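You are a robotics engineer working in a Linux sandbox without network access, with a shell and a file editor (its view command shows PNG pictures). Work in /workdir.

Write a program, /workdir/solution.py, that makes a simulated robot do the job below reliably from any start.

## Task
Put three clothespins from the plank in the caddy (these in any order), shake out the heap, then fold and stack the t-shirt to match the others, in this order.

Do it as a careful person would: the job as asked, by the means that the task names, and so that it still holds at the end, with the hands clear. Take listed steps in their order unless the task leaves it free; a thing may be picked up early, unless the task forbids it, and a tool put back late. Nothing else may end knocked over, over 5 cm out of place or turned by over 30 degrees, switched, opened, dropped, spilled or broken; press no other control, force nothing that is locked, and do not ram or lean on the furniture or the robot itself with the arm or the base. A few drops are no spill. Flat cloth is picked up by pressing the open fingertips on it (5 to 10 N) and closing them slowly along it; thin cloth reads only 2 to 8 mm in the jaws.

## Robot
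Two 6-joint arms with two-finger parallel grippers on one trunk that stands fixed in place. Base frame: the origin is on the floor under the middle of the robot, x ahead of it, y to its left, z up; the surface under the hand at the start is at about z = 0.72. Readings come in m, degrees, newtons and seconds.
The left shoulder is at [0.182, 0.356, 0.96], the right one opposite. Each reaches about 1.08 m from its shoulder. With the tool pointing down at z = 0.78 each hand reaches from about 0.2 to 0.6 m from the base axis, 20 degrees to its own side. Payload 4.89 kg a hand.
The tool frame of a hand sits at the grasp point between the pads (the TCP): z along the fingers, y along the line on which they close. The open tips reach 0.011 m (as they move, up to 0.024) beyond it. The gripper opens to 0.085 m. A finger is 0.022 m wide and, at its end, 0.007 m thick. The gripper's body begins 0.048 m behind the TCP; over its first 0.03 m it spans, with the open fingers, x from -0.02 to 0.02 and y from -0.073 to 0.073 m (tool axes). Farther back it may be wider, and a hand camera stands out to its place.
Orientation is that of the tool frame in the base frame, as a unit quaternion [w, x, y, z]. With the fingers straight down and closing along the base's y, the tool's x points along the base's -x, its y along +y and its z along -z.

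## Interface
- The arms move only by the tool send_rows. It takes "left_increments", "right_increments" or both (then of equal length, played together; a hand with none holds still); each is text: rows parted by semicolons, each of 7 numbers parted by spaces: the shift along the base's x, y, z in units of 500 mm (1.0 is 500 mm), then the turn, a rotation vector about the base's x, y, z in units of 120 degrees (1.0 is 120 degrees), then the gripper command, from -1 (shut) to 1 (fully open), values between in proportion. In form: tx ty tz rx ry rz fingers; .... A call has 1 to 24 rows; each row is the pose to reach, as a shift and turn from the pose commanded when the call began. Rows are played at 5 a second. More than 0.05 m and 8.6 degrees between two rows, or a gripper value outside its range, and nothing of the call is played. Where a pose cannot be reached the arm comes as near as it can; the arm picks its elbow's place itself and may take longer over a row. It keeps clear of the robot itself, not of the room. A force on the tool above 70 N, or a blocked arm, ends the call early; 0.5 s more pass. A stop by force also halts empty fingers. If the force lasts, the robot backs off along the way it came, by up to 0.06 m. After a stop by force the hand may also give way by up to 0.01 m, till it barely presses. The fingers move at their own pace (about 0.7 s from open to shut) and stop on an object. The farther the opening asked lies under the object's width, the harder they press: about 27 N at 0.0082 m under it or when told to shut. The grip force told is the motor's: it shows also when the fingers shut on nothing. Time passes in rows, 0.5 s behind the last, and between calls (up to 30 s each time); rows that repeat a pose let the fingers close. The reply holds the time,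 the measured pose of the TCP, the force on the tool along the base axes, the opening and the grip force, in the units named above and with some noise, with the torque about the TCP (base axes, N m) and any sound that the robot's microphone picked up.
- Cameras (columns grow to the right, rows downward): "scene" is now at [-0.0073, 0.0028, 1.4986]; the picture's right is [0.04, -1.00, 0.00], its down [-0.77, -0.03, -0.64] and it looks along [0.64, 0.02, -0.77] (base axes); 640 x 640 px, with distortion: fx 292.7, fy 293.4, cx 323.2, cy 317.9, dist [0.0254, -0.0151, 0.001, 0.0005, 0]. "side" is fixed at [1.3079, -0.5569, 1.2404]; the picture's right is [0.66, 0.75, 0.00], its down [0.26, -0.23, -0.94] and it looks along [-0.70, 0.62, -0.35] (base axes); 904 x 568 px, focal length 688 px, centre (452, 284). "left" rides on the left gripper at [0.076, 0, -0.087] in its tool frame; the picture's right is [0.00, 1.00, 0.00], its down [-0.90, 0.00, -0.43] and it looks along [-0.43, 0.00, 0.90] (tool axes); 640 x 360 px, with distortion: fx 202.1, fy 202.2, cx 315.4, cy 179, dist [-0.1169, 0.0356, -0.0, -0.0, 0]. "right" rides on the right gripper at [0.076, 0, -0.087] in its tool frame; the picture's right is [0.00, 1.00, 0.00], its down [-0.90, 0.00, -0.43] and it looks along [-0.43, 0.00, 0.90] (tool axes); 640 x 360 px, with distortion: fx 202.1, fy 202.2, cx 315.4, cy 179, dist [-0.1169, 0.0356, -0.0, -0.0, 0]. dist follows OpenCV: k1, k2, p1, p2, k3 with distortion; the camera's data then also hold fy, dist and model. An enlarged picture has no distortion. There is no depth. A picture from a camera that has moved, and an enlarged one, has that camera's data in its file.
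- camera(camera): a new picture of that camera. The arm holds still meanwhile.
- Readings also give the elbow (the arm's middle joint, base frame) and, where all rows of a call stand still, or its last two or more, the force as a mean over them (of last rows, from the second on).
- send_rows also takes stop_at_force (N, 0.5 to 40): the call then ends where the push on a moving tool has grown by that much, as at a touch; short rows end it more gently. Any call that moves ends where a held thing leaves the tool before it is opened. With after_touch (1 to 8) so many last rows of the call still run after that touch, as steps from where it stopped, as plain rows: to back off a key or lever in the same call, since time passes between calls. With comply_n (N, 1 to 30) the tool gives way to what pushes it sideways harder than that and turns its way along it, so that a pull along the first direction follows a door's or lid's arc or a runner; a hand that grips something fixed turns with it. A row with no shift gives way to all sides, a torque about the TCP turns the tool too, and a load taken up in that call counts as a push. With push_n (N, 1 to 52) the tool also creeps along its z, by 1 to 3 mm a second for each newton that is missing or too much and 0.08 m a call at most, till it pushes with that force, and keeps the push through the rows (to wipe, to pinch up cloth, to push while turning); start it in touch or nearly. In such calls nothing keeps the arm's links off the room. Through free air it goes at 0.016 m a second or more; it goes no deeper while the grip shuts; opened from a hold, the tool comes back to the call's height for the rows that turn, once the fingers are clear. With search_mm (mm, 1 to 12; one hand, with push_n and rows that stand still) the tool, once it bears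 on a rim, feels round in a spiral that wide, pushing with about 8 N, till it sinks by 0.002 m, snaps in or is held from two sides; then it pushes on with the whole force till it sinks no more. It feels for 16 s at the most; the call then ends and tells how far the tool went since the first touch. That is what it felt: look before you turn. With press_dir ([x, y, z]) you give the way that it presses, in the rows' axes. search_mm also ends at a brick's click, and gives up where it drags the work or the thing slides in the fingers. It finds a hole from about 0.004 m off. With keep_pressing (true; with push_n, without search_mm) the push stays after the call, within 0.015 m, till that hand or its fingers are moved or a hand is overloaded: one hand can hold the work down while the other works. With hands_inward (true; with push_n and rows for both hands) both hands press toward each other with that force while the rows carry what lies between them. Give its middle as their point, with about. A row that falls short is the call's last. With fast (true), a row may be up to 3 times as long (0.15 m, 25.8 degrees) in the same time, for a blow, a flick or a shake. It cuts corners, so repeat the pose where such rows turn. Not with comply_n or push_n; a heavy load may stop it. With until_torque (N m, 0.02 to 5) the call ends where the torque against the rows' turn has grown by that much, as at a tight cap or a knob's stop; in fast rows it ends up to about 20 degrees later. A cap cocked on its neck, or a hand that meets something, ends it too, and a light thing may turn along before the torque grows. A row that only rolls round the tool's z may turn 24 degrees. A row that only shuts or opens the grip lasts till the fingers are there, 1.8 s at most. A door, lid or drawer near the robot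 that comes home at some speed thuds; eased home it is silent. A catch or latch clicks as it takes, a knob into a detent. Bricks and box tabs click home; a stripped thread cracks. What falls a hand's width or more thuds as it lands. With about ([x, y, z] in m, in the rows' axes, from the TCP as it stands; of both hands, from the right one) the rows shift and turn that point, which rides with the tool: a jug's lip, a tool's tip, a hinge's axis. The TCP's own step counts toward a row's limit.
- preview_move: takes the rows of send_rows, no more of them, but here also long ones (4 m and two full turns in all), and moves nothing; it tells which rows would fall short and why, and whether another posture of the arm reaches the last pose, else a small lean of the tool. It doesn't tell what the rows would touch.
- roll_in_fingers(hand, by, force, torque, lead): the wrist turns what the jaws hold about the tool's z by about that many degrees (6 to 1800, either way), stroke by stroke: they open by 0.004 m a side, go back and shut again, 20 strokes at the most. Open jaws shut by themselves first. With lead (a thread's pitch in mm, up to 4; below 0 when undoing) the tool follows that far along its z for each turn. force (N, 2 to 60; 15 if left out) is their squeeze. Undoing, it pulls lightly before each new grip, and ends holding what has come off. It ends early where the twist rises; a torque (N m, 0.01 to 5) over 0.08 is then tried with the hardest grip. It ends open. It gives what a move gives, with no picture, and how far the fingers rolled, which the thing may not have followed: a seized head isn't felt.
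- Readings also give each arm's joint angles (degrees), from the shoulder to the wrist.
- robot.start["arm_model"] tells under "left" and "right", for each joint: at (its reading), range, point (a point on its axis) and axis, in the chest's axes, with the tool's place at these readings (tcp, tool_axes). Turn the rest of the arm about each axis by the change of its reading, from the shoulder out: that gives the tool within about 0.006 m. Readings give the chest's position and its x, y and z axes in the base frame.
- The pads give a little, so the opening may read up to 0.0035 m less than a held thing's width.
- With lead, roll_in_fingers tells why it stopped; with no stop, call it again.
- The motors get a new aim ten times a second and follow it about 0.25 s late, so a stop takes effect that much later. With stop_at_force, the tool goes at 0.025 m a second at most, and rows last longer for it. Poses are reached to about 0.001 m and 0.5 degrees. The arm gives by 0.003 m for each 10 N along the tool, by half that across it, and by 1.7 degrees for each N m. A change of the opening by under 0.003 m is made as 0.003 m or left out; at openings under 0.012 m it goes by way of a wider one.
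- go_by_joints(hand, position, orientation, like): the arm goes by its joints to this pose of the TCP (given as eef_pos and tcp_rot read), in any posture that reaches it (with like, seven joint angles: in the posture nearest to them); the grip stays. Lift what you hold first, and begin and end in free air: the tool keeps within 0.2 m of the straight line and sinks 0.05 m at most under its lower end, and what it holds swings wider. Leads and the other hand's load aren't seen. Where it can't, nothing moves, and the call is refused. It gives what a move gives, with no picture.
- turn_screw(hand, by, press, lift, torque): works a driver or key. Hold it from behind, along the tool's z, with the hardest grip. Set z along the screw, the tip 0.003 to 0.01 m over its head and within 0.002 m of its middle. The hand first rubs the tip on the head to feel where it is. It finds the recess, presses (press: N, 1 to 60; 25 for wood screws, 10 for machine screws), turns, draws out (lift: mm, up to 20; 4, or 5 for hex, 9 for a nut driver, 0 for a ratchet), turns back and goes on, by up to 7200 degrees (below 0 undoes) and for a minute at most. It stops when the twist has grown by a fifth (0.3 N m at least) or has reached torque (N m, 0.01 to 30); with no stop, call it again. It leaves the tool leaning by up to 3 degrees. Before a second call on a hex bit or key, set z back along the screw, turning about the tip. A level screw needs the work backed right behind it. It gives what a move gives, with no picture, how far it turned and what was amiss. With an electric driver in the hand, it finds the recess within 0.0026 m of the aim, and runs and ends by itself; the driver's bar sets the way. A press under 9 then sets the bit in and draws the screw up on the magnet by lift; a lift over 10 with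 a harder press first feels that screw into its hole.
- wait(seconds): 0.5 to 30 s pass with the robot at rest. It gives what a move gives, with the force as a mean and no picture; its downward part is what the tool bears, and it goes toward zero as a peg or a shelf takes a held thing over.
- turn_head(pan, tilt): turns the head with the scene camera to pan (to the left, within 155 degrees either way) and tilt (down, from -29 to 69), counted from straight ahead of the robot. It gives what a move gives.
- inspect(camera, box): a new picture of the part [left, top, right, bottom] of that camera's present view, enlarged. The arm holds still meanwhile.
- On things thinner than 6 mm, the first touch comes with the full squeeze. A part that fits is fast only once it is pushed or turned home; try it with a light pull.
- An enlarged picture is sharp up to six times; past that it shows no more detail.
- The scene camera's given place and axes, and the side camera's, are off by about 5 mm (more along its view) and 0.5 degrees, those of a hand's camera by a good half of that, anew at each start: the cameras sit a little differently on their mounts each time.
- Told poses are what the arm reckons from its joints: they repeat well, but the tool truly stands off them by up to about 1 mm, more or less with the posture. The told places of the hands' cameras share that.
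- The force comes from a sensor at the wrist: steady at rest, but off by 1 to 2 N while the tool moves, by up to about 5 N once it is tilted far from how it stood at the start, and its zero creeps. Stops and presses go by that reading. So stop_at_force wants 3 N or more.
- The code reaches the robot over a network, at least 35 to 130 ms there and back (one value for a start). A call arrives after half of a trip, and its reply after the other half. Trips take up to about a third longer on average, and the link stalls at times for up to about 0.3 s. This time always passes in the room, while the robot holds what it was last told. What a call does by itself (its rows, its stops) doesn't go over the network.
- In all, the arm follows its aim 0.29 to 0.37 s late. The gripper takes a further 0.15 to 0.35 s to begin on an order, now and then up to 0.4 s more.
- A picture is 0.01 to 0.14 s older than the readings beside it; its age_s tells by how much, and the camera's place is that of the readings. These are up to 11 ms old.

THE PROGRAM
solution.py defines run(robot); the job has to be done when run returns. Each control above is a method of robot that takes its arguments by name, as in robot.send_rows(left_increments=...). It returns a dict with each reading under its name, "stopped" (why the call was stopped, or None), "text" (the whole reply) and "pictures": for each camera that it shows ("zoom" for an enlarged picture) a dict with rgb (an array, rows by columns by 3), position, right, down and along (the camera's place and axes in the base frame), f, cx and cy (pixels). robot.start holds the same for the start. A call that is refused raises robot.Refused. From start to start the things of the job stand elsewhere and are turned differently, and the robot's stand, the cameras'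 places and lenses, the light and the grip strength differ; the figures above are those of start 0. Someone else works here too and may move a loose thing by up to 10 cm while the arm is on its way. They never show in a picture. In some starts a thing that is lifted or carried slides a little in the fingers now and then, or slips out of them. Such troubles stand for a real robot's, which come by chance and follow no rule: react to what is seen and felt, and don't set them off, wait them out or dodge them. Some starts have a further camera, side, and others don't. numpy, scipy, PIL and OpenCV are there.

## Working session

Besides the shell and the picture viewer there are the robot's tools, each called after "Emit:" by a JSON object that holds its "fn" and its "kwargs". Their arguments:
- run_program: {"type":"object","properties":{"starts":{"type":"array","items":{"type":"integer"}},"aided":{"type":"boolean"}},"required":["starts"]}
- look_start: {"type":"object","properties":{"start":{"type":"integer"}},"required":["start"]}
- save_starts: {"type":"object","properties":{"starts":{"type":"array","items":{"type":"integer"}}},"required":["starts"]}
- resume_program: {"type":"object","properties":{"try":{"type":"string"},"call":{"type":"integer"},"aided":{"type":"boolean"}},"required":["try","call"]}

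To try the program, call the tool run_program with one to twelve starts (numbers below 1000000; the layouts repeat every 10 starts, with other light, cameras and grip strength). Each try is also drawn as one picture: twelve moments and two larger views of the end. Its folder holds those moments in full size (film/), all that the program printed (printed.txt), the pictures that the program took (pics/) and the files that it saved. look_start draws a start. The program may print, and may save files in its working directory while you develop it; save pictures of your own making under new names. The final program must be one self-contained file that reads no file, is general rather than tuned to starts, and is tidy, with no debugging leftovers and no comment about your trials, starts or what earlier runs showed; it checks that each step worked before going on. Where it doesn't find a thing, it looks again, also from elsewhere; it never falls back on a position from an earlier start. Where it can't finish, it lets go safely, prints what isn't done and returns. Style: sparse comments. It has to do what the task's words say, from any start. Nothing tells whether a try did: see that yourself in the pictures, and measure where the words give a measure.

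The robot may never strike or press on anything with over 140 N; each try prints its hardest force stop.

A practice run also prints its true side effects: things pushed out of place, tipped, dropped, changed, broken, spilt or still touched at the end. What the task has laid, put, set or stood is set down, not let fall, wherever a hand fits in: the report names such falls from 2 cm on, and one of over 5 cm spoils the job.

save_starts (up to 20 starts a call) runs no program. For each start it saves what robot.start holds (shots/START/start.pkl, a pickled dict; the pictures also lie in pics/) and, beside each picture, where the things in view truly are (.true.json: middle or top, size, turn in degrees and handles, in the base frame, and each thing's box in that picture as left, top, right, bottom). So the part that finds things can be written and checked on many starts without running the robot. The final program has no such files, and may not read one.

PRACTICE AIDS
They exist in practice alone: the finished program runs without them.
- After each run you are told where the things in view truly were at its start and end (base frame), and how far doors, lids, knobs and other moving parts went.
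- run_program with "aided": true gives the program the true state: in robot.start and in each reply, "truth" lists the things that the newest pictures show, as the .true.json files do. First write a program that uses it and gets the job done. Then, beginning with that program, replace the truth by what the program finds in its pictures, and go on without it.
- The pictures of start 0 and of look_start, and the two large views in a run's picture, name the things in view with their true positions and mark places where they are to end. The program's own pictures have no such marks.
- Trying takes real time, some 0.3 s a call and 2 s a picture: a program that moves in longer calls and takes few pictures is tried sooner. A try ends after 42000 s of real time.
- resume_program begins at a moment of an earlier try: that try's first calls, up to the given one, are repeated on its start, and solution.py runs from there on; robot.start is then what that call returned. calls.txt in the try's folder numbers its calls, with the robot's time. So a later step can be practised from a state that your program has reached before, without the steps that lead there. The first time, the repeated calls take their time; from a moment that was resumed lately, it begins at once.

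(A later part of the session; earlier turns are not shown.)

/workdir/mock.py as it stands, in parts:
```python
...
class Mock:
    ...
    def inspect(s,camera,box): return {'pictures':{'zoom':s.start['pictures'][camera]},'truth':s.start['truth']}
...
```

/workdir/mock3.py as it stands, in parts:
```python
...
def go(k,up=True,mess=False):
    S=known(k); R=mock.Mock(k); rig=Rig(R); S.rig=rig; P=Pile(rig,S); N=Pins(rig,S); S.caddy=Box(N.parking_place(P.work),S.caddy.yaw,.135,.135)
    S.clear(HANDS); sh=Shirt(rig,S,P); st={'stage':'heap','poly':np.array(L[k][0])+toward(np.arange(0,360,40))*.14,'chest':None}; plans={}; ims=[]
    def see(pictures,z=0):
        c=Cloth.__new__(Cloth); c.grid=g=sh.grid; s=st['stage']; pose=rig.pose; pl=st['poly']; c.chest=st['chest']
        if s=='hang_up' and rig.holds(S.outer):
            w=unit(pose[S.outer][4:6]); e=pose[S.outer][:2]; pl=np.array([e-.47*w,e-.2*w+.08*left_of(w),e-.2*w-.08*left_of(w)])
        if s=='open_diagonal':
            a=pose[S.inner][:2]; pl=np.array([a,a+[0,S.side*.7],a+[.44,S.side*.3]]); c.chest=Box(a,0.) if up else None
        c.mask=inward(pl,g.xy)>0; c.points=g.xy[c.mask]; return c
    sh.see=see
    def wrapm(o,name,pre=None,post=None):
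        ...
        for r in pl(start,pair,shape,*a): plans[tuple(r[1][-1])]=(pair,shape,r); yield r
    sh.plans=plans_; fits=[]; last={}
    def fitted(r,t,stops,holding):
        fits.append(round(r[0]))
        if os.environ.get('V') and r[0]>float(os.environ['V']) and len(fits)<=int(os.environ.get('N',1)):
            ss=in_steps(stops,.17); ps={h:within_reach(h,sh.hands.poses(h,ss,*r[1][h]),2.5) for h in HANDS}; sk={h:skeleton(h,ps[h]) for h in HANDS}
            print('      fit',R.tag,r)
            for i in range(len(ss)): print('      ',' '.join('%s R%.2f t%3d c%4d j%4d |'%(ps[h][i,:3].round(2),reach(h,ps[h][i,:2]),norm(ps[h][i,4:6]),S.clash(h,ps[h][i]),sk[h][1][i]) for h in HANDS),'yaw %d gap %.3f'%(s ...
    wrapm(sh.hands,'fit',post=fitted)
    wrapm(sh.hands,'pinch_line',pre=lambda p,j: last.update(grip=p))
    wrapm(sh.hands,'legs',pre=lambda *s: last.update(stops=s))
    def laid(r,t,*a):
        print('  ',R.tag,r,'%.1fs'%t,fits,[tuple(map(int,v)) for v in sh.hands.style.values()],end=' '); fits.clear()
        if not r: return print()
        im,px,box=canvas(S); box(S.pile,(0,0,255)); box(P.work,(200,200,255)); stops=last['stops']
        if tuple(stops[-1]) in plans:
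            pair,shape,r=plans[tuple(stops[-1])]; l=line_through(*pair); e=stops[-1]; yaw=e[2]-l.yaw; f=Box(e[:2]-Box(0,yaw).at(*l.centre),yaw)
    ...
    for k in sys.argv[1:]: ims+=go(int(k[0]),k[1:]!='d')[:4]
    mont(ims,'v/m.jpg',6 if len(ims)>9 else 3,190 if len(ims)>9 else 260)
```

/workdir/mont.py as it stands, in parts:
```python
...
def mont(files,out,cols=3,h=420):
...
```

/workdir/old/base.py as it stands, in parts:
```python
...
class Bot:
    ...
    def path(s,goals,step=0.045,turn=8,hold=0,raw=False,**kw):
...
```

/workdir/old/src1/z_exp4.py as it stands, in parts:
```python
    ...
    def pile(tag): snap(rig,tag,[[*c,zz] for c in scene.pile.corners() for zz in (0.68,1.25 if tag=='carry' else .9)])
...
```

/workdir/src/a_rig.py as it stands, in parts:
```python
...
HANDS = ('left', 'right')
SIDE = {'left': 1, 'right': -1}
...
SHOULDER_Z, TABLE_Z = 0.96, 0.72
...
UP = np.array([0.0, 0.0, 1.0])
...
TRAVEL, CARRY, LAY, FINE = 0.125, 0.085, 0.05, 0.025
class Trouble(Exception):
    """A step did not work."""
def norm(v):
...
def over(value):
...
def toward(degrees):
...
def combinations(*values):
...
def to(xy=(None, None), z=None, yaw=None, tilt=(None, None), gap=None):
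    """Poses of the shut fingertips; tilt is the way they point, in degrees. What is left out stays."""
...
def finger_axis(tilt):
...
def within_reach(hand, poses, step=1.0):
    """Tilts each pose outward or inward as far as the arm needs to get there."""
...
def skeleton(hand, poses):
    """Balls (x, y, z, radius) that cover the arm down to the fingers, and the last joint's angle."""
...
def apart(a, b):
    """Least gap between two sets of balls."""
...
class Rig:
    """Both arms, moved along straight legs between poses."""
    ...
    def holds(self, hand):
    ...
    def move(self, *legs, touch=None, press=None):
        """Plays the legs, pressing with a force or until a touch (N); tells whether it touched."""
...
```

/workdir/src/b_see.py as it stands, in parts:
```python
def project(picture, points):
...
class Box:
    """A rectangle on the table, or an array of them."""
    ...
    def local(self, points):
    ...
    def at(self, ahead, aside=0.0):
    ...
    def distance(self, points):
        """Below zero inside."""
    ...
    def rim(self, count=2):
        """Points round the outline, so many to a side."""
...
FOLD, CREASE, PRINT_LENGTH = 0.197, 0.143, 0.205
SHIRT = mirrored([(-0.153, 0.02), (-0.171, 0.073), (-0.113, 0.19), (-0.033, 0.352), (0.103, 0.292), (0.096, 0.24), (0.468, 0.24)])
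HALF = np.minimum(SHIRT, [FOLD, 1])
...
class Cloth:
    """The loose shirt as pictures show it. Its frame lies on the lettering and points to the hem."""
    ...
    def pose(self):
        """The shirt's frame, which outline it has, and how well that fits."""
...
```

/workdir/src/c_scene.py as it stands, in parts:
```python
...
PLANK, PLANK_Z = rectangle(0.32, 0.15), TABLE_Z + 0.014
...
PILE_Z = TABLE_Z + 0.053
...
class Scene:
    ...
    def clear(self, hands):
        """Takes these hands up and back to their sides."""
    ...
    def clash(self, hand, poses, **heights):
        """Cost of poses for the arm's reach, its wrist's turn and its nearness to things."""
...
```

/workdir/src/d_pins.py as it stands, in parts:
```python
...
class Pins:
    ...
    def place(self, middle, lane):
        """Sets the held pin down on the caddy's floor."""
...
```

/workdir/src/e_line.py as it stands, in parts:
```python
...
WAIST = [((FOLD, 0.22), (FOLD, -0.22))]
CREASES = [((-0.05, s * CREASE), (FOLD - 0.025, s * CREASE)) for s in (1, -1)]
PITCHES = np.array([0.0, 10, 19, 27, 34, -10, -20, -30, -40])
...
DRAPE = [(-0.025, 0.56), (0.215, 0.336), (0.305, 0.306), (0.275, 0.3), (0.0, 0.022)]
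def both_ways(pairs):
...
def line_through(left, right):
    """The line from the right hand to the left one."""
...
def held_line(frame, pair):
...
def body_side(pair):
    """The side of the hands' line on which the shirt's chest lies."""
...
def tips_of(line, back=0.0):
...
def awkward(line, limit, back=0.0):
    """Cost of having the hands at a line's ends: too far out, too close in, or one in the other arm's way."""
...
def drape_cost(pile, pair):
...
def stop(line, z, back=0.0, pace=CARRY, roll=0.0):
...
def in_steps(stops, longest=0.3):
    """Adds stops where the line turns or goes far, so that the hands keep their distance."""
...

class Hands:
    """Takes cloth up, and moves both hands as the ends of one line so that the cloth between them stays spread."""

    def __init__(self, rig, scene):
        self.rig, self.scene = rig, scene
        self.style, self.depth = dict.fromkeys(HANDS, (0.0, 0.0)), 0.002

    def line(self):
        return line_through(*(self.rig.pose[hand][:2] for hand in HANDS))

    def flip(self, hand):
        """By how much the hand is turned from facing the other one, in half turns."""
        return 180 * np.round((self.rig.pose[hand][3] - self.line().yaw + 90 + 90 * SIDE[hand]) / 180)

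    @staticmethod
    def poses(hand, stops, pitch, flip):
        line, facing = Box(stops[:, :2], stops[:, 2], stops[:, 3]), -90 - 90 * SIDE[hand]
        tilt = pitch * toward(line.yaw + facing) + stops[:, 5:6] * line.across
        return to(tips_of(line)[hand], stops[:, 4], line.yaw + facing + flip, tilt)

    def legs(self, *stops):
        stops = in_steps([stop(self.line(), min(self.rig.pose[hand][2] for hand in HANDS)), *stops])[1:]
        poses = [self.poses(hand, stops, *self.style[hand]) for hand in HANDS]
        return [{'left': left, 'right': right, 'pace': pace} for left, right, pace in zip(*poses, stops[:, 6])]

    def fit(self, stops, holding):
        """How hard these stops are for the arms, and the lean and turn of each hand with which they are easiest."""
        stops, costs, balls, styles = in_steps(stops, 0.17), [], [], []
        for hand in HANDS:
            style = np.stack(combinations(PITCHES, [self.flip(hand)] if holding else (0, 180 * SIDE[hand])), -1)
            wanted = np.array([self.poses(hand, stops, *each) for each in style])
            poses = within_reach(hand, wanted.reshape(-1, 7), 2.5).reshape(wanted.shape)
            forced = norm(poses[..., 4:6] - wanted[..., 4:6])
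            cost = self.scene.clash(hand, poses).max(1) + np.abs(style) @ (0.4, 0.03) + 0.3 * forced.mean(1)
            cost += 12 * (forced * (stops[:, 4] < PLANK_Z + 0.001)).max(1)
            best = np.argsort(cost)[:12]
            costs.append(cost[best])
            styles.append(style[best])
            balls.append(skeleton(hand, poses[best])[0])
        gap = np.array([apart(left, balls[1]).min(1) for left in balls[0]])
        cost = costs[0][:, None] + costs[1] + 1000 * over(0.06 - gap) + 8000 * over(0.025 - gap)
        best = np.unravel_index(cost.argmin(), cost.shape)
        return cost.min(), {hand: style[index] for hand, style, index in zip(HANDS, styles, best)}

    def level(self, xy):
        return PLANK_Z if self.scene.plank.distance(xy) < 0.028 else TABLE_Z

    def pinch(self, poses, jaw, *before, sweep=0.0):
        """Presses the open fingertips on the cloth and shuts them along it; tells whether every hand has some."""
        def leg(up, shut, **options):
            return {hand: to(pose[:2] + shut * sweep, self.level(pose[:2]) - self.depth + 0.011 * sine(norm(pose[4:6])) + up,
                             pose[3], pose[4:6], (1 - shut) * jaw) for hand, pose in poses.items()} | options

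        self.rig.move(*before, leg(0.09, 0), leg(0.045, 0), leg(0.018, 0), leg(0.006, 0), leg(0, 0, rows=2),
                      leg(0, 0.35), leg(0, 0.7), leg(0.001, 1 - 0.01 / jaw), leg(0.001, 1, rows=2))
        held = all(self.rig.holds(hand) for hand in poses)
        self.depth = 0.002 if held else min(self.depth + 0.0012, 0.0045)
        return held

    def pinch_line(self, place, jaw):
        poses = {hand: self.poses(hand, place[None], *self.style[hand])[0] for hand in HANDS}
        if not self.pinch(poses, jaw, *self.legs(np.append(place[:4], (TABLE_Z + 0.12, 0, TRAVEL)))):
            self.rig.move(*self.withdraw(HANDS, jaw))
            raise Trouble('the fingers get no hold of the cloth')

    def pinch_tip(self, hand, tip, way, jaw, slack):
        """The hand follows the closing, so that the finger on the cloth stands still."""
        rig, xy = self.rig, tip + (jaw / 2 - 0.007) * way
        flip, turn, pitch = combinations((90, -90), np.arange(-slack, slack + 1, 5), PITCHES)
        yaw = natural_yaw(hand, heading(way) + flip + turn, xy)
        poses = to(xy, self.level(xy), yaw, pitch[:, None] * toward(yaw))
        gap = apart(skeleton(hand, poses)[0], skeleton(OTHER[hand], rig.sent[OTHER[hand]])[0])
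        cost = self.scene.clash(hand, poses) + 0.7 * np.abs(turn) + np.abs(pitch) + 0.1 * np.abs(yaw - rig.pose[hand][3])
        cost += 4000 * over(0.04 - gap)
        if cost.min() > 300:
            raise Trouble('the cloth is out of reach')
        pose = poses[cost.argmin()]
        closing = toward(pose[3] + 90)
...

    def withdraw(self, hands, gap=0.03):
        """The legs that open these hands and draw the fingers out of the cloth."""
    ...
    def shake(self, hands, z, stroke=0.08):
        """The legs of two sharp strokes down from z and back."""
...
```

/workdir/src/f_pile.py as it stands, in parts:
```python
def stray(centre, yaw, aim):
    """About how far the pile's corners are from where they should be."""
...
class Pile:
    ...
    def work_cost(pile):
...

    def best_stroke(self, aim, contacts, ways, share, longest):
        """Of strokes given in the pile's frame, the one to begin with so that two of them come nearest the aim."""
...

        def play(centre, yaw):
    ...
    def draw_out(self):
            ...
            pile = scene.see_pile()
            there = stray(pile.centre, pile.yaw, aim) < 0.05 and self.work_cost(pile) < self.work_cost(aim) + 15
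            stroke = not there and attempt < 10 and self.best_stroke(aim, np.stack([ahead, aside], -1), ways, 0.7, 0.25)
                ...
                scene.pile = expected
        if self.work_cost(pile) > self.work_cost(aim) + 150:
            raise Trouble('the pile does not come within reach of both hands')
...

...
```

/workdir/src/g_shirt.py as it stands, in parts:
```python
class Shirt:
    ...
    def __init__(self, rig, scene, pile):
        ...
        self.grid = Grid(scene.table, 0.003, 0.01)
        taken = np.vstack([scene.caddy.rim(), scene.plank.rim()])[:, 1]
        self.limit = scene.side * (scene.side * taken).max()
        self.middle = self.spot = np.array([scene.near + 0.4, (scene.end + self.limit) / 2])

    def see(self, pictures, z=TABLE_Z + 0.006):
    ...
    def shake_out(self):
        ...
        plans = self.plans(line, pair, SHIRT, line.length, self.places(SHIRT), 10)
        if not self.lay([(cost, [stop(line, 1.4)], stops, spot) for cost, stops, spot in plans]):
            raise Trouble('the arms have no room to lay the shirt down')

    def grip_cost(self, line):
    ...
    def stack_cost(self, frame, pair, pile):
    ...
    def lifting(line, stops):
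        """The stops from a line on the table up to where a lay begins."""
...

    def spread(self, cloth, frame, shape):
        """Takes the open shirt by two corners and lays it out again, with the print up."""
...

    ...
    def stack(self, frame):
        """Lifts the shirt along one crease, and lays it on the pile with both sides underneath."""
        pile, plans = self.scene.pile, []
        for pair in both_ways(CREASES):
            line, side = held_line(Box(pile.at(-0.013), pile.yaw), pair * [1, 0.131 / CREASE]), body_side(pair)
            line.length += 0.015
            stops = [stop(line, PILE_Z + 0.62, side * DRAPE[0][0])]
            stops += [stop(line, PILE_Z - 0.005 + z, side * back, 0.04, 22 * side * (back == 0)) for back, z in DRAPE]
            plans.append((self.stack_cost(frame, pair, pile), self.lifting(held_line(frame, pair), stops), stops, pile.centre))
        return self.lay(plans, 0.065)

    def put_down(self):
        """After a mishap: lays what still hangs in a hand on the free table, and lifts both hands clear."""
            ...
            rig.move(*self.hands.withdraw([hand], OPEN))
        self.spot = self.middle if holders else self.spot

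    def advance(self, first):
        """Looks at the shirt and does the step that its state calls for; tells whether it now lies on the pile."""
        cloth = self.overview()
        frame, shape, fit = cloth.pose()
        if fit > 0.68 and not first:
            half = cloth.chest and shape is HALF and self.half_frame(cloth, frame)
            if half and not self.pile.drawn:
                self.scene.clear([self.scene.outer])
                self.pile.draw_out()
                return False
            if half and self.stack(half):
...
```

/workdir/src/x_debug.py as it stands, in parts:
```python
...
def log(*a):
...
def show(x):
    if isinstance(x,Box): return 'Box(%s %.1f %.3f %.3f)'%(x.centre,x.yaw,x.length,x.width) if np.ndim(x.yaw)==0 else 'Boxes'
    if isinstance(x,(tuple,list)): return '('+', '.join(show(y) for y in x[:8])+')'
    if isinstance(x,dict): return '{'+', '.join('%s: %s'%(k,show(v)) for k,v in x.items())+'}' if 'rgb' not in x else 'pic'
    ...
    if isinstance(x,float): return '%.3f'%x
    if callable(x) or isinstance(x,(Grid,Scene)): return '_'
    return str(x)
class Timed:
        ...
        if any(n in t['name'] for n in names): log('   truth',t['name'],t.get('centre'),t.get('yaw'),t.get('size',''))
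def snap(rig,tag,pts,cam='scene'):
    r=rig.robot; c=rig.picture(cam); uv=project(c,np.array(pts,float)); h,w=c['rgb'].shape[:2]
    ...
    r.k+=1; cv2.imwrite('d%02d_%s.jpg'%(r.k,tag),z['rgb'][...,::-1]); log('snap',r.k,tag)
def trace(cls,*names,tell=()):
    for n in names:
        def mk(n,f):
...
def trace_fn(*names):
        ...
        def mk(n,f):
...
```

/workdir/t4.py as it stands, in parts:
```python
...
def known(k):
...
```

```bash
cd /workdir && python - <<'E'
p='src/e_line.py'; s=open(p).read()
a=s.index("    @staticmethod\n    def poses"); b=s.index("    def legs(")
s=s[:a]+s[b:]
a=s.index("    def fit(self"); b=s.index("    def level(self")
s=s[:a]+s[b:]
s=s.replace("self.poses(","poses_at(")
s=s.replace('''class Hands:
''','''def lifting(line, first):
    """The stops from a line on the table up to the height of the first stop of a lay."""
    return [stop(line, TABLE_Z), stop(line, TABLE_Z + 0.06, pace=0.03), stop(Box(line.centre, line.yaw, first[3]), first[4] - 0.06)]


def drape(pile, pair):
    line, side = held_line(Box(pile.at(-0.013), pile.yaw), pair * [1, 0.131 / CREASE]), body_side(pair)
    line.length += 0.015
    stops = [stop(line, PILE_Z - 0.005 + z, side * back, 0.04, 22 * side * (back == 0)) for back, z in DRAPE]
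    return [stop(line, PILE_Z + 0.62, side * DRAPE[0][0])] + stops


def poses_at(hand, stops, pitch, flip):
    line, facing = Box(stops[:, :2], stops[:, 2], stops[:, 3]), -90 - 90 * SIDE[hand]
    tilt = pitch * toward(line.yaw + facing) + stops[:, 5:6] * line.across
    return to(tips_of(line)[hand], stops[:, 4], line.yaw + facing + flip, tilt)


def effort_of(scene, stops, flips=None):
    """How hard these stops are for the arms, and the lean and turn of each hand with which they are easiest."""
    stops, costs, balls, styles = in_steps(stops, 0.17), [], [], []
    for hand in HANDS:
        style = np.stack(combinations(PITCHES, [flips[hand]] if flips else (0, 180 * SIDE[hand])), -1)
        wanted = np.array([poses_at(hand, stops, *each) for each in style])
        poses = within_reach(hand, wanted.reshape(-1, 7), 2.5).reshape(wanted.shape)
        forced = norm(poses[..., 4:6] - wanted[..., 4:6])
        cost = scene.clash(hand, poses).max(1) + np.abs(style) @ (0.4, 0.03) + 0.3 * forced.mean(1)
        cost += 12 * (forced * (stops[:, 4] < PLANK_Z + 0.001)).max(1)
        best = np.argsort(cost)[:12]
        costs.append(cost[best])
        styles.append(style[best])
        balls.append(skeleton(hand, poses[best])[0])
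    gap = np.array([apart(left, balls[1]).min(1) for left in balls[0]])
    cost = costs[0][:, None] + costs[1] + 1000 * over(0.06 - gap) + 8000 * over(0.025 - gap)
    best = np.unravel_index(cost.argmin(), cost.shape)
    return cost.min(), {hand: style[index] for hand, style, index in zip(HANDS, styles, best)}


def varied(cost, boxes, count, shift, turn):
    """Indices of the cheapest boxes that lie this far, or are turned this much, from each other."""
    for _ in range(count):
        best = cost.argmin()
        yield best
        cost = np.where(norm(boxes.centre - boxes.centre[best]) / shift + np.abs(boxes.yaw - boxes.yaw[best]) / turn < 1, np.inf, cost)


class Hands:
''')
open(p,'w').write(s)

p='src/f_pile.py'; s=open(p).read()
a=s.index("    @staticmethod\n    def work_cost"); b=s.index("    def best_stroke")
s=s[:a]+'''    def effort(self, pile):
        """How hard it is to lay the shirt on the pile there, mainly from its easier side."""
        pairs = sorted(both_ways(CREASES), key=lambda pair: drape_cost(pile, pair))[:2]
        easier, harder = sorted(effort_of(self.scene, drape(pile, pair))[0] for pair in pairs)
        return easier + 0.15 * min(harder, 250)

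    def work_place(self):
        """A near place at which both hands reach the pile, and where its board or the plank still bears it."""
        scene, home = self.scene, self.home
        x, y, turn = combinations(np.arange(-0.4, 0.4, 0.02), np.arange(0, 0.5, 0.02), np.arange(-90, 91, 5))
        piles = Box(home.centre + np.stack([x, scene.side * y], -1), home.yaw + turn, home.length, home.width)
        overhang = np.minimum(scene.board.distance(piles.centre), scene.plank.distance(piles.centre))
        cost = 100 * np.hypot(x, y) + 100 * y + 0.3 * np.abs(turn) + 300 * over(overhang + 0.01)
        cost += 1000 * over(scene.table.distance(piles.rim()).max(0) + 0.005)
        rough = cost + 1000 * np.min([drape_cost(piles, pair) for pair in both_ways(CREASES)], 0)
        places = [(cost[i], Box(piles.centre[i], piles.yaw[i], home.length, home.width)) for i in varied(rough, piles, 30, 0.065, 16)]
        return min(places, key=lambda place: place[0] + self.effort(place[1]))[1]

'''+s[b:]
s=s.replace("there = stray(pile.centre, pile.yaw, aim) < 0.05 and self.work_cost(pile) < self.work_cost(aim) + 15","there = stray(pile.centre, pile.yaw, aim) < 0.05 and self.effort(pile) < self.effort(aim) + 15 + 3 * attempt")
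s=s.replace("        if self.work_cost(pile) > self.work_cost(aim) + 150:","        if self.effort(pile) > 180:")
open(p,'w').write(s)

p='src/g_shirt.py'; s=open(p).read()
s=s.replace('''        taken = np.vstack([scene.caddy.rim(), scene.plank.rim()])[:, 1]
        self.limit = scene.side * (scene.side * taken).max()
        self.middle = self.spot = np.array([scene.near + 0.4, (scene.end + self.limit) / 2])
''','''        self.spot = self.middle

    @property
    def limit(self):
        """The y at which the free part of the table begins."""
        scene = self.scene
        return scene.side * max((scene.side * thing.rim()[:, 1]).max() for thing in (scene.caddy, scene.plank, scene.pile))

    @property
    def middle(self):
        return np.array([self.scene.near + 0.4, (self.scene.end + self.limit) / 2])
''')
s=s.replace('''        if not self.lay([(cost, [stop(line, 1.4)], stops, spot) for cost, stops, spot in plans]):''','''        if not self.lay([(cost, [stop(line, 1.4)], stops, frame) for cost, stops, frame in plans], SHIRT):''')
a=s.index("    @staticmethod\n    def plans"); b=s.index("    def spread(self")
s=s[:a]+'''    @staticmethod
    def plans(start, pair, shape, span, places, count):
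        """Different ways to lay the shape down from this hold: the cost, the stops and its frame."""
        frames, cost = places
        side, drop = body_side(pair), np.abs(line_through(*pair).local(shape)[:, 1]).max()
        lines = held_line(frames, pair)
        lines.length = span
        halfway = Box((start.centre + lines.at(0, 0.8 * side * drop)) / 2, (start.yaw + lines.yaw) / 2, span)
        cost = cost + awkward(lines, 0.94) + awkward(lines, 1.0, 0.8 * side * drop) + awkward(halfway, 0.97)
        cost += 0.0003 * np.abs(lines.yaw - start.yaw) + 0.2 * awkward(lines, 1.0, side * (drop + 0.06))
        for best in varied(cost, lines, count, 0.08, 16):
            line, backs = Box(lines.centre[best], lines.yaw[best], span), np.linspace(0.6 * drop, drop + 0.06, 14)
            high, low = (side * backs[(awkward(line, limit, side * backs) - 0.5 * backs).argmin()] for limit in (0.89, 0.97))
            yield cost[best], [stop(line, TABLE_Z + drop + 0.13, high), stop(line, TABLE_Z + drop + 0.02, low),
                               stop(line, TABLE_Z + 0.76 * drop, 0.8 * side * drop, LAY),
                               stop(line, TABLE_Z + 0.025, 0, LAY, 15 * side)], Box(frames.centre[best], frames.yaw[best])

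    def next_effort(self, frame, shape):
        """How hard it will be to take the shape up from there for its next fold."""
        efforts = [300]
        for pair in both_ways(CREASES if shape is HALF else WAIST):
            line = held_line(frame, pair)
            stops = drape(self.pile.work, pair) if shape is HALF else [stop(line, 1.2)]
            if self.grip_cost(line) < 0.45:
                efforts.append(effort_of(self.scene, lifting(line, stops[0]) + stops)[0])
        return min(efforts)

    def lay(self, plans, shape=None, jaw=None):
        """Takes the shirt up unless it is held, shakes it and lays it down by the best plan; False if the arms fit none."""
        rig, hands, best = self.rig, self.hands, (np.inf,)
        for cost, lift, stops, frame in sorted(plans, key=lambda plan: plan[0])[:14]:
            if cost + 0.03 < best[0]:
                effort, style = effort_of(self.scene, lift + stops, None if jaw else {hand: hands.flip(hand) for hand in HANDS})
                if effort < 160:
                    cost += (effort + (0 if shape is None else self.next_effort(frame, shape))) / 1000
                    best = min(best, (cost, lift, stops, frame, style), key=lambda plan: plan[0])
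        if best[0] == np.inf:
            return False
        _, lift, stops, frame, hands.style = best
        if jaw:
            hands.pinch_line(lift[0], jaw)
        rig.move(*hands.legs(*lift[1:], stops[0]), *hands.shake(HANDS, stops[0][4], 0.06))
        if not all(rig.holds(hand) for hand in HANDS):
            raise Trouble('the shirt has slipped')
        rig.move(*hands.legs(*stops, stops[-1]))
        rig.move(*hands.withdraw(HANDS))
        self.spot = frame.at(0.13 if shape is SHIRT else 0.02)
        return True

    def lay_anew(self, holds, shape, jaw):
        """Lays the shape out by the best of these (line, pair, span, cost) holds."""
        places, plans = self.places(shape), []
        for line, pair, span, extra in holds:
            if self.grip_cost(line) < 0.45:
                plans += [(cost + extra + self.grip_cost(line), lifting(line, stops[0]), stops, frame)
                          for cost, stops, frame in self.plans(line, pair, shape, span, places, 8)]
        return self.lay(plans, shape, jaw)

'''+s[b:]
a=s.index("        pile, plans = self.scene.pile, []"); b=s.index("    def put_down")
s=s[:a]+'''        pile, plans = self.scene.pile, []
        for pair in both_ways(CREASES):
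            stops = drape(pile, pair)
            plans.append((self.stack_cost(frame, pair, pile), lifting(held_line(frame, pair), stops[0]), stops, pile))
        return self.lay(plans, jaw=0.065)

'''+s[b:]
open(p,'w').write(s)
p='mock3.py'; s=open(p).read()
s=s.replace("wrapm(sh.hands,'fit',post=fitted)","M.effort_of=effort_of; wrapm(M,'effort_of',post=fitted)").replace("def fitted(r,t,stops,holding)","def fitted(r,t,sc,stops,holding=None)").replace("sh.hands.poses(","poses_at(")
s=s.replace("S=known(k); R=","M.effort_of=effort_of; S=known(k); R=").replace("    S.clear(HANDS); sh","    print(k,'work',P.work.centre,P.work.yaw,'effort %.0f'%P.effort(P.work),[round(effort_of(S,drape(P.work,p))[0]) for p in both_ways(CREASES)])\n    S.clear(HANDS); sh")
s=s.replace("    mont(ims,","    if ims: mont(ims,")
open(p,'w').write(s)
E
time C=5 python mock3.py 0 1 2 3 4 6 7 0d 2d 3d 6d 7d
```

```text
0 work [0.693 0.412] 59.0 effort 27 [4451, 21, 5103, 41]
   open_diagonal True 0.1s [25, 10] [(0, 180), (0, -180)] cost 0.262 [ 0.575 -0.075] 60
   fold_across True 0.6s [20, 16, 132, 8, 16, 104] [(0, 0), (0, 0)] cost 0.032 [ 0.635 -0.105] 53
        call 33 stack {'mast right': (0.08)}
        call 34 stack {'mast right': (0.07)}
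   stack True 0.2s [16] [(0, 0), (0, 0)] 
        call 35 stack {'mast right': (0.07)}
0 time 96 calls 35
1 work [0.678 0.352] 55.0 effort 21 [3459, 19, 3851, 18]
   open_diagonal True 0.1s [23, 7] [(0, 180), (0, -180)] cost 0.278 [ 0.565 -0.125] 60
   fold_across True 0.3s [14, 16, 141] [(0, 0), (-20, 0)] cost 0.013 [ 0.625 -0.155] 52
        call 34 stack {'mast right': (0.07)}
   stack True 0.2s [16] [(0, 0), (0, 0)] 
        call 35 stack {'mast right': (0.07)}
1 time 96 calls 35
2 work [0.711 0.233] -81.0 effort 19 [20, 2235, 16, 947]
   open_diagonal True 0.2s [21, 31] [(0, 0), (0, -180)] cost 0.330 [ 0.695 -0.415] 82
   fold_across True 0.3s [38, 37] [(-40, 0), (0, -180)] cost 0.359 [ 0.575 -0.295] -15
   stack True 0.3s [37] [(-10, 0), (19, -180)] 
2 time 106 calls 38
3 work [ 0.548 -0.51 ] 93.0 effort 19 [2466, 19, 3839, 16]
   open_diagonal True 0.1s [17, 7] [(0, 0), (0, -180)] cost 0.215 [0.52  0.055] -52
   fold_across True 0.4s [13, 21, 17] [(0, 0), (-10, 0)] cost 0.070 [ 0.61  -0.065] 60
        call 34 stack {'mast left': (0.07)}
        call 35 stack {'mast left': (0.08)}
   stack True 0.2s [21] [(27, 0), (0, 0)] 
3 time 98 calls 36
4 work [0.725 0.363] 61.0 effort 27 [3767, 21, 4907, 38]
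   open_diagonal True 0.2s [24, 7, 22, 16] [(0, 180), (0, -180)] cost 0.277 [ 0.565 -0.125] 60
   fold_across True 1.1s [24, 18, 80, 18, 15, 17, 37, 21, 18, 10, 17, 128] [(0, 0), (-10, 0)] cost 0.015 [ 0.625 -0.125] 53
   stack True 0.2s [17] [(0, 0), (10, 0)] 
4 time 96 calls 35
6 work [ 0.574 -0.54 ] 96.0 effort 29 [3247, 22, 4619, 50]
   open_diagonal True 0.2s [18, 9] [(0, 0), (0, -180)] cost 0.229 [ 0.495 -0.025] -52
   fold_across True 1.2s [35, 23, 49, 52, 23, 49, 63, 22, 48, 22, 23, 111] [(-10, 0), (-30, -180)] cost 0.072 [ 0.615 -0.115] 68
        call 35 stack {'mast left': (0.08)}
        call 36 stack {'mast left': (0.08)}
   stack True 0.2s [23] [(34, 0), (0, 0)] 
        call 37 stack {'mast left': (0.08)}
6 time 101 calls 37
7 work [0.72 0.32] 52.0 effort 25 [3508, 36, 3909, 20]
   open_diagonal True 0.1s [23, 30] [(0, 180), (0, -180)] cost 0.235 [ 0.675 -0.395] 82
   fold_across True 1.5s [38, 36, 170, 39, 36, 127, 37, 40, 35, 19, 88, 38, 63, 36, 40, 36, 39, 35] [(-20, 0), (-30, -180)] cost 0.023 [ 0.615 -0.125] 60
   stack True 0.2s [19] [(0, 0), (0, 0)] 
7 time 100 calls 36
0 work [0.693 0.412] 59.0 effort 27 [4451, 21, 5103, 41]
   open_diagonal True 0.2s [34, 15, 16, 34, 33] [(0, 180), (0, -180)] cost 0.094 [ 0.635 -0.135] 90
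   fold_across True 0.3s [18, 17, 39] [(-10, 180), (-10, 0)] cost 0.125 [ 0.605 -0.045] 90
        call 35 stack {'mast right': (0.08)}
        call 36 stack {'mast right': (0.07)}
   stack True 0.2s [17] [(0, 0), (0, 0)] 
        call 37 stack {'mast right': (0.07)}
0 time 98 calls 37
2 work [0.711 0.233] -81.0 effort 19 [20, 2235, 16, 947]
        call 20 open_diagonal {'mast left': (0.06), 'clear': ((0.034), 5, 1, 22)}
        call 21 open_diagonal {'mast left': (0.06), 'clear': ((0.02), 5, 1, 4)}
   open_diagonal True 0.3s [286, 85, 8, 699, 84, 6, 35, 8] [(-40, 0), (-10, -180)] cost 0.293 [ 0.845 -0.325] 150
        call 26 fold_across {'clear': ((0.035), 6, 1, 4)}
   fold_across True 1.4s [51, 15, 64, 16, 60, 17, 36, 18, 63, 17, 150, 16, 35, 16, 44, 17] [(-30, 0), (-10, -180)] cost 0.078 [ 0.755 -0.325] 232
   stack True 0.2s [18] [(-10, 0), (0, 0)] 
2 time 100 calls 35
3 work [ 0.548 -0.51 ] 93.0 effort 19 [2466, 19, 3839, 16]
   open_diagonal True 0.1s [26, 25] [(0, 0), (0, -180)] cost 0.068 [0.64  0.085] -90
        call 23 fold_across {'j6 right': -168}
        call 24 fold_across {'j6 right': -169}
        call 27 fold_across {'clear': ((0.001), 5, 6, 4)}
   fold_across True 1.6s [165, 255, 117, 18, 15, 175, 113, 18, 17, 116, 18, 15, 114, 19, 14, 258] [(-10, 0), (-40, 0)] cost 0.068 [ 0.58  -0.005] 112
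        call 28 fold_across {'clear': ((0.026), 5, 6, 1)}
        call 34 stack {'mast left': (0.07)}
        call 35 stack {'mast left': (0.08)}
   stack True 0.2s [18] [(27, 0), (0, 0)] 
3 time 98 calls 36
6 work [ 0.574 -0.54 ] 96.0 effort 29 [3247, 22, 4619, 50]
   open_diagonal True 0.1s [29, 35] [(0, 0), (0, -180)] cost 0.071 [0.615 0.005] -90
   fold_across False 0.8s [172, 256, 176, 173, 317, 171, 172, 287] [(0, 0), (0, -180)] 
   spread True 0.3s [28, 5] [(0, 180), (0, 0)] cost 0.029 [ 0.495 -0.175] 8
   fold_across True 1.1s [30, 23, 49, 48, 23, 49, 57, 22, 48, 18, 23, 111] [(-20, 0), (-30, -180)] cost 0.054 [ 0.615 -0.115] 68
        call 41 stack {'mast left': (0.08)}
        call 42 stack {'mast left': (0.08)}
   stack True 0.2s [23] [(34, 0), (0, 0)] 
        call 43 stack {'mast left': (0.08)}
6 time 121 calls 43
7 work [0.72 0.32] 52.0 effort 25 [3508, 36, 3909, 20]
   open_diagonal True 0.1s [35, 9] [(0, 180), (0, -180)] cost 0.128 [ 0.705 -0.305] 112
   fold_across True 0.3s [20, 36, 17] [(-10, 180), (-10, 0)] cost 0.237 [ 0.555 -0.095] 82
   stack True 0.2s [36] [(-20, 0), (27, 0)] 
7 time 100 calls 36
real	1m22.750s
user	1m20.089s
sys	0m2.827s
```

View /workdir/v/m.jpg

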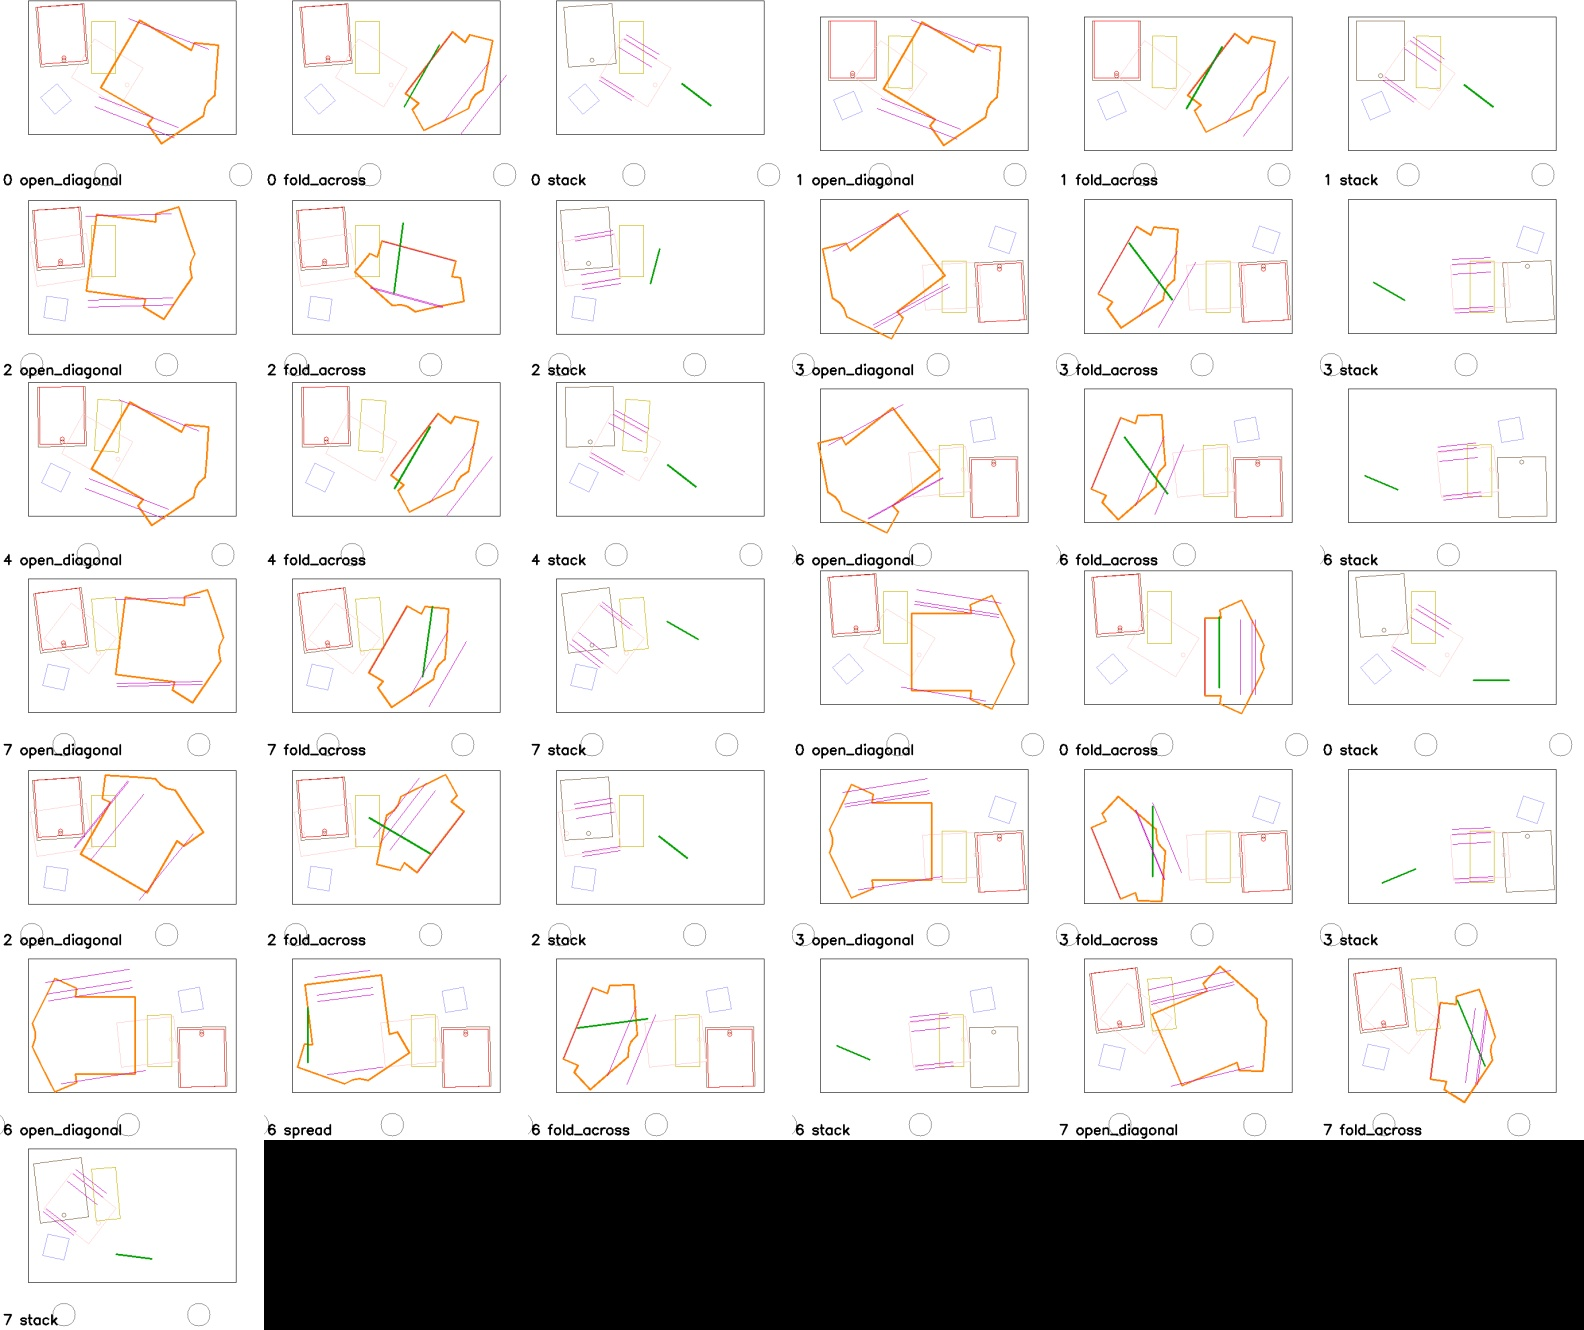

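```bash
cd /workdir && for d in runs/*; do f=$d/log.txt; [ -f $f ] && python - $f <<'E'
import re,sys,os,time
t=open(sys.argv[1]).read(); m=re.findall(r'w(\d+) t([\d.]+)\+([\d.]+)',t)
if m:
    w=sum(int(x[0]) for x in m); T=float(m[-1][1])+float(m[-1][2]); r=sorted(int(x[0])/float(x[2]) for x in m if float(x[2])>1.5)
    print(sys.argv[1][5:-8],'wall',w,'sim %.0f'%T,'median %.0f p90 %.0f'%(r[len(r)//2],r[int(len(r)*.9)]) if r else '',time.strftime('%H:%M',time.gmtime(os.path.getmtime(sys.argv[1]))))
E
done; for k in 0 1 2 3 4 5 6 7 8 9 13 16; do ls shots/$k/pics/000_side.png 2>/dev/null; done; ls shots
```

```text
006_start0 wall 5175 sim 194 median 26 p90 35 05:02
006_start3 wall 4406 sim 156 median 29 p90 37 04:49
006_start7 wall 2348 sim 74 median 34 p90 41 04:15
006_start8 wall 5392 sim 181 median 28 p90 39 05:05
006_start9 wall 2134 sim 70 median 30 p90 39 04:11
007_start1 wall 14 sim 4 median 4 p90 4 05:18
007_start9 wall 84 sim 12 median 6 p90 8 05:19
008_start8 wall 1657 sim 123 median 26 p90 29 06:32
009_start1 wall 77 sim 22 median 3 p90 3 06:38
009_start9 wall 189 sim 42 median 3 p90 4 06:40
010_start8 wall 2346 sim 118 median 36 p90 62 07:21
011_start8 wall 2251 sim 125 median 32 p90 46 08:03
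012_start1 wall 49 sim 9 median 4 p90 4 08:09
012_start9 wall 38 sim 10 median 3 p90 3 08:08
013_start0 wall 98 sim 26 median 3 p90 4 08:34
013_start1 wall 85 sim 24 median 2 p90 4 08:34
013_start13 wall 88 sim 24 median 3 p90 4 08:34
013_start16 wall 98 sim 22 median 3 p90 4 08:33
013_start2 wall 113 sim 25 median 3 p90 4 08:33
013_start3 wall 113 sim 24 median 3 p90 5 08:33
013_start4 wall 92 sim 25 median 3 p90 4 08:34
013_start5 wall 85 sim 24 median 3 p90 4 08:34
013_start6 wall 96 sim 21 median 4 p90 4 08:33
013_start7 wall 117 sim 26 median 3 p90 4 08:33
013_start8 wall 106 sim 23 median 4 p90 4 08:33
013_start9 wall 79 sim 23 median 3 p90 3 08:34
014_start8 wall 1595 sim 125 median 27 p90 32 09:14
015_start0 wall 135 sim 41 median 3 p90 3 09:40
015_start1 wall 141 sim 38 median 3 p90 4 09:39
015_start2 wall 128 sim 37 median 3 p90 4 09:39
015_start3 wall 147 sim 43 median 3 p90 4 09:39
015_start4 wall 137 sim 40 median 2 p90 5 09:39
015_start5 wall 639 sim 150 median 4 p90 5 09:48
015_start6 wall 1562 sim 367 median 3 p90 6 10:05
015_start7 wall 137 sim 42 median 3 p90 4 09:40
015_start8 wall 846 sim 205 median 4 p90 5 09:51
015_start9 wall 132 sim 40 median 2 p90 4 09:40
shots/0/pics/000_side.png
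shots/1/pics/000_side.png
shots/2/pics/000_side.png
shots/3/pics/000_side.png
shots/4/pics/000_side.png
shots/5/pics/000_side.png
shots/6/pics/000_side.png
shots/7/pics/000_side.png
shots/8/pics/000_side.png
shots/9/pics/000_side.png
shots/13/pics/000_side.png
shots/16/pics/000_side.png
0
1
10
11
12
13
14
15
16
17
18
19
2
3
4
5
6
7
8
9
```

```bash
cd /workdir && python - <<'E'
p='src/e_line.py'; s=open(p).read()
s=s.replace('''    stops, costs, balls, styles = in_steps(stops, 0.17), [], [], []
''','''    stops, costs, balls, styles = in_steps([*stops, stops[-1]], 0.17), [], [], []
''').replace('''        poses = within_reach(hand, wanted.reshape(-1, 7), 2.5)''','''        wanted[:, -1, :3] += 0.06 * UP - 0.05 * finger_axis(wanted[:, -1, 4:6])
        poses = within_reach(hand, wanted.reshape(-1, 7), 2.5)''').replace('"""How hard these stops are for the arms, and','"""How hard these stops and the way out are for the arms, and')
open(p,'w').write(s)
p='src/x_debug.py'; s=open(p).read()
a=s.index("def snap("); b=s.index("def trace(")
s=s[:a]+'''def snap(rig,tag,pts,cams=('side','scene')):
    r=rig.robot; r.k+=1
    for cam in cams:
        c=r.start['pictures'].get(cam)
        if c is None: continue
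        uv=project(c,np.array(pts,float)); h,w=c['rgb'].shape[:2]
        lo=np.clip(uv.min(0)-5,0,[w-20,h-20]); hi=np.clip(uv.max(0)+5,lo+20,[w,h])
        z=r.inspect(camera=cam,box=[int(lo[0]),int(lo[1]),int(hi[0]),int(hi[1])])['pictures']['zoom']
        cv2.imwrite('d%02d_%s_%s.jpg'%(r.k,tag,cam),z['rgb'][...,::-1])
    log('snap',r.k,tag)
def snap_hands(rig,tag,m=.16,**k):
    P=[rig.pose[h][:3] for h in HANDS]; snap(rig,tag,[[p[0]+a,p[1]+b,z] for p in P for a in(-m,m) for b in(-m,m) for z in (.72,p[2]+.05)],**k)
class Cap(Exception): pass
'''+s[b:]
s=s.replace("if callable(x) or isinstance(x,(Grid,Scene)): return '_'","if isinstance(x,Cloth): return 'Cloth(%s area %.3f chest %s)'%(x.points.mean(0),len(x.points)*9e-6,show(x.chest))\n    if callable(x) or isinstance(x,(Grid,Scene)): return '_'")
s=s.replace("for y in x[:8]","for y in x[:5]")
open(p,'w').write(s)
E
cat > src/z_dbg.py <<'E'
CAP=190
_run=run
def run(robot):
    robot=Timed(robot); st={'tag':'','t0':None,'spent':0}
    trace_fn('find_table','find_plank','find_pins','fit_pin')
    trace(Scene,'see_pile','see_caddy')
    trace(Pins,'search','count','grip_for','pick','place','move_caddy','parking_place')
    trace(Pile,'work_place','best_stroke','draw_out','push_home')
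    trace(Cloth,'pose'); trace(Hands,'pinch_line','pinch_tip','tauten')
    trace(Shirt,'overview','see','hang_up','open_diagonal','shake_out','spread','fold_across','half_frame','stack','put_down','advance','do')
    def hook(cls,n,pre=None,post=None):
        f=getattr(cls,n)
        def g(s,*a,**k):
            if pre: pre(s,*a)
            o=f(s,*a,**k)
            if post: post(s,o,*a)
            return o
        setattr(cls,n,g)
    for n in ('hang_up','open_diagonal','spread','fold_across','stack'): hook(Shirt,n,(lambda n:lambda s,*a:st.update(tag=n))(n))
    def cap(s,first):
        if first: st['t0']=robot.t
        if robot.t-st['t0']>CAP: raise Cap
    hook(Shirt,'advance',cap)
    hook(Pile,'draw_out',lambda s:st.update(t1=robot.t),lambda s,o:st.update(t0=st['t0']+robot.t-st['t1']))
    hook(Shirt,'stretch_out',post=lambda s,o,*a:snap_hands(s.rig,'stretch'))
    hook(Shirt,'lay',lambda s,*a:st.update(lay=0),lambda s,o,*a:(log('lay',o,show(s.hands.style),s.spot),st.pop('lay')))
    hook(Hands,'withdraw',post=lambda s,o,*a:st.update(out=st['tag']=='stack'))
    _legs,_move=Hands.legs,Rig.move
    def legs(s,*stops):
        L=_legs(s,*stops)
        if 'lay' in st and len(stops)>=5:
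            log('stops',*(show(x) for x in stops)); S=in_steps([stop(s.line(),min(s.rig.pose[h][2] for h in HANDS)),*stops])[1:]
            for j in ((0,2,3,4,5) if st['tag']=='stack' else (0,2)):
                i=[i for i in range(len(S)) if np.allclose(S[i],stops[j])][0]; L[i]['snap']='%s%d'%(st['tag'],j)
        return L
    def move(s,*L,**k):
        part=[]
        for leg in L:
            part.append(leg)
            if 'snap' in leg: _move(s,*part,**k); part=[]; snap_hands(s,leg['snap'])
        return _move(s,*part,**k) if part else False
    Hands.legs,Rig.move=legs,move
    def shots(s,z):
        p=s.scene.pile; P=[[*q,z] for q in Box(p.centre,p.yaw,.5,.45).rim() for z in(.72,.82)]; snap(s.rig,'pile',P)
    hook(Pile,'push_home',shots,lambda s,o,z:shots(s,z))
    try: _run(robot)
    except Cap: print('Not done: out of time')
    except Exception as e: log(traceback.format_exc()); print(repr(e))
    print('time',robot.t,'calls',robot.n)
E
cat > dbg.sh <<'E'
#!/bin/bash
/workdir/mk.sh a_rig.py b_see.py c_scene.py d_pins.py e_line.py f_pile.py g_shirt.py z_run.py x_debug.py ${1:-z_dbg.py}
E
chmod +x dbg.sh; ./dbg.sh; python -m pyflakes solution.py 2>&1 | head; C=5 python mock3.py 3d 5 8d 9 2>&1 | cut -c1-200
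```

```text
python3.13: No module named pyflakes
3 work [ 0.548 -0.51 ] 93.0 effort 19 [2606, 21, 3839, 16]
   open_diagonal True 0.1s [25, 26] [(0, 0), (0, -180)] cost 0.068 [0.64  0.085] -90
        call 23 fold_across {'j6 right': -168}
        call 24 fold_across {'j6 right': -168}
   fold_across True 1.8s [170, 268, 118, 21, 15, 181, 113, 21, 17, 118, 21, 16, 114, 21, 15, 267] [(-10, 0), (-30, 0)] cost 0.068 [ 0.58  -0.005] 112
   stack True 0.2s [21] [(34, 0), (0, 0)] 
3 time 98 calls 36
5 work [0.71 0.33] 55.0 effort 19 [3413, 16, 4015, 22]
   open_diagonal True 0.1s [26, 10] [(0, 180), (0, -180)] cost 0.257 [ 0.565 -0.115] 60
   fold_across True 0.4s [17, 14, 173] [(0, 0), (-20, -180)] cost 0.011 [ 0.625 -0.175] 53
   stack True 0.2s [14] [(0, 0), (0, 0)] 
5 time 99 calls 36
8 work [0.697 0.39 ] 61.0 effort 23 [3968, 19, 4911, 32]
   open_diagonal True 0.2s [31, 15, 14, 34, 35] [(0, 180), (0, -180)] cost 0.100 [ 0.635 -0.165] 90
   fold_across True 0.4s [17, 16, 92] [(0, 0), (-20, -180)] cost 0.021 [ 0.635 -0.135] 60
        call 35 stack {'mast right': (0.08)}
   stack True 0.2s [16] [(0, 0), (10, 0)] 
        call 36 stack {'mast right': (0.08)}
8 time 100 calls 36
9 work [0.732 0.361] 58.0 effort 24 [3986, 19, 4892, 30]
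   open_diagonal True 0.1s [23, 9] [(0, 180), (0, -180)] cost 0.272 [ 0.545 -0.125] 60
   fold_across True 0.3s [14, 15, 29] [(0, 0), (-20, 0)] cost 0.008 [ 0.605 -0.095] 60
   stack True 0.2s [15] [(0, 0), (0, 0)] 
9 time 96 calls 35
```

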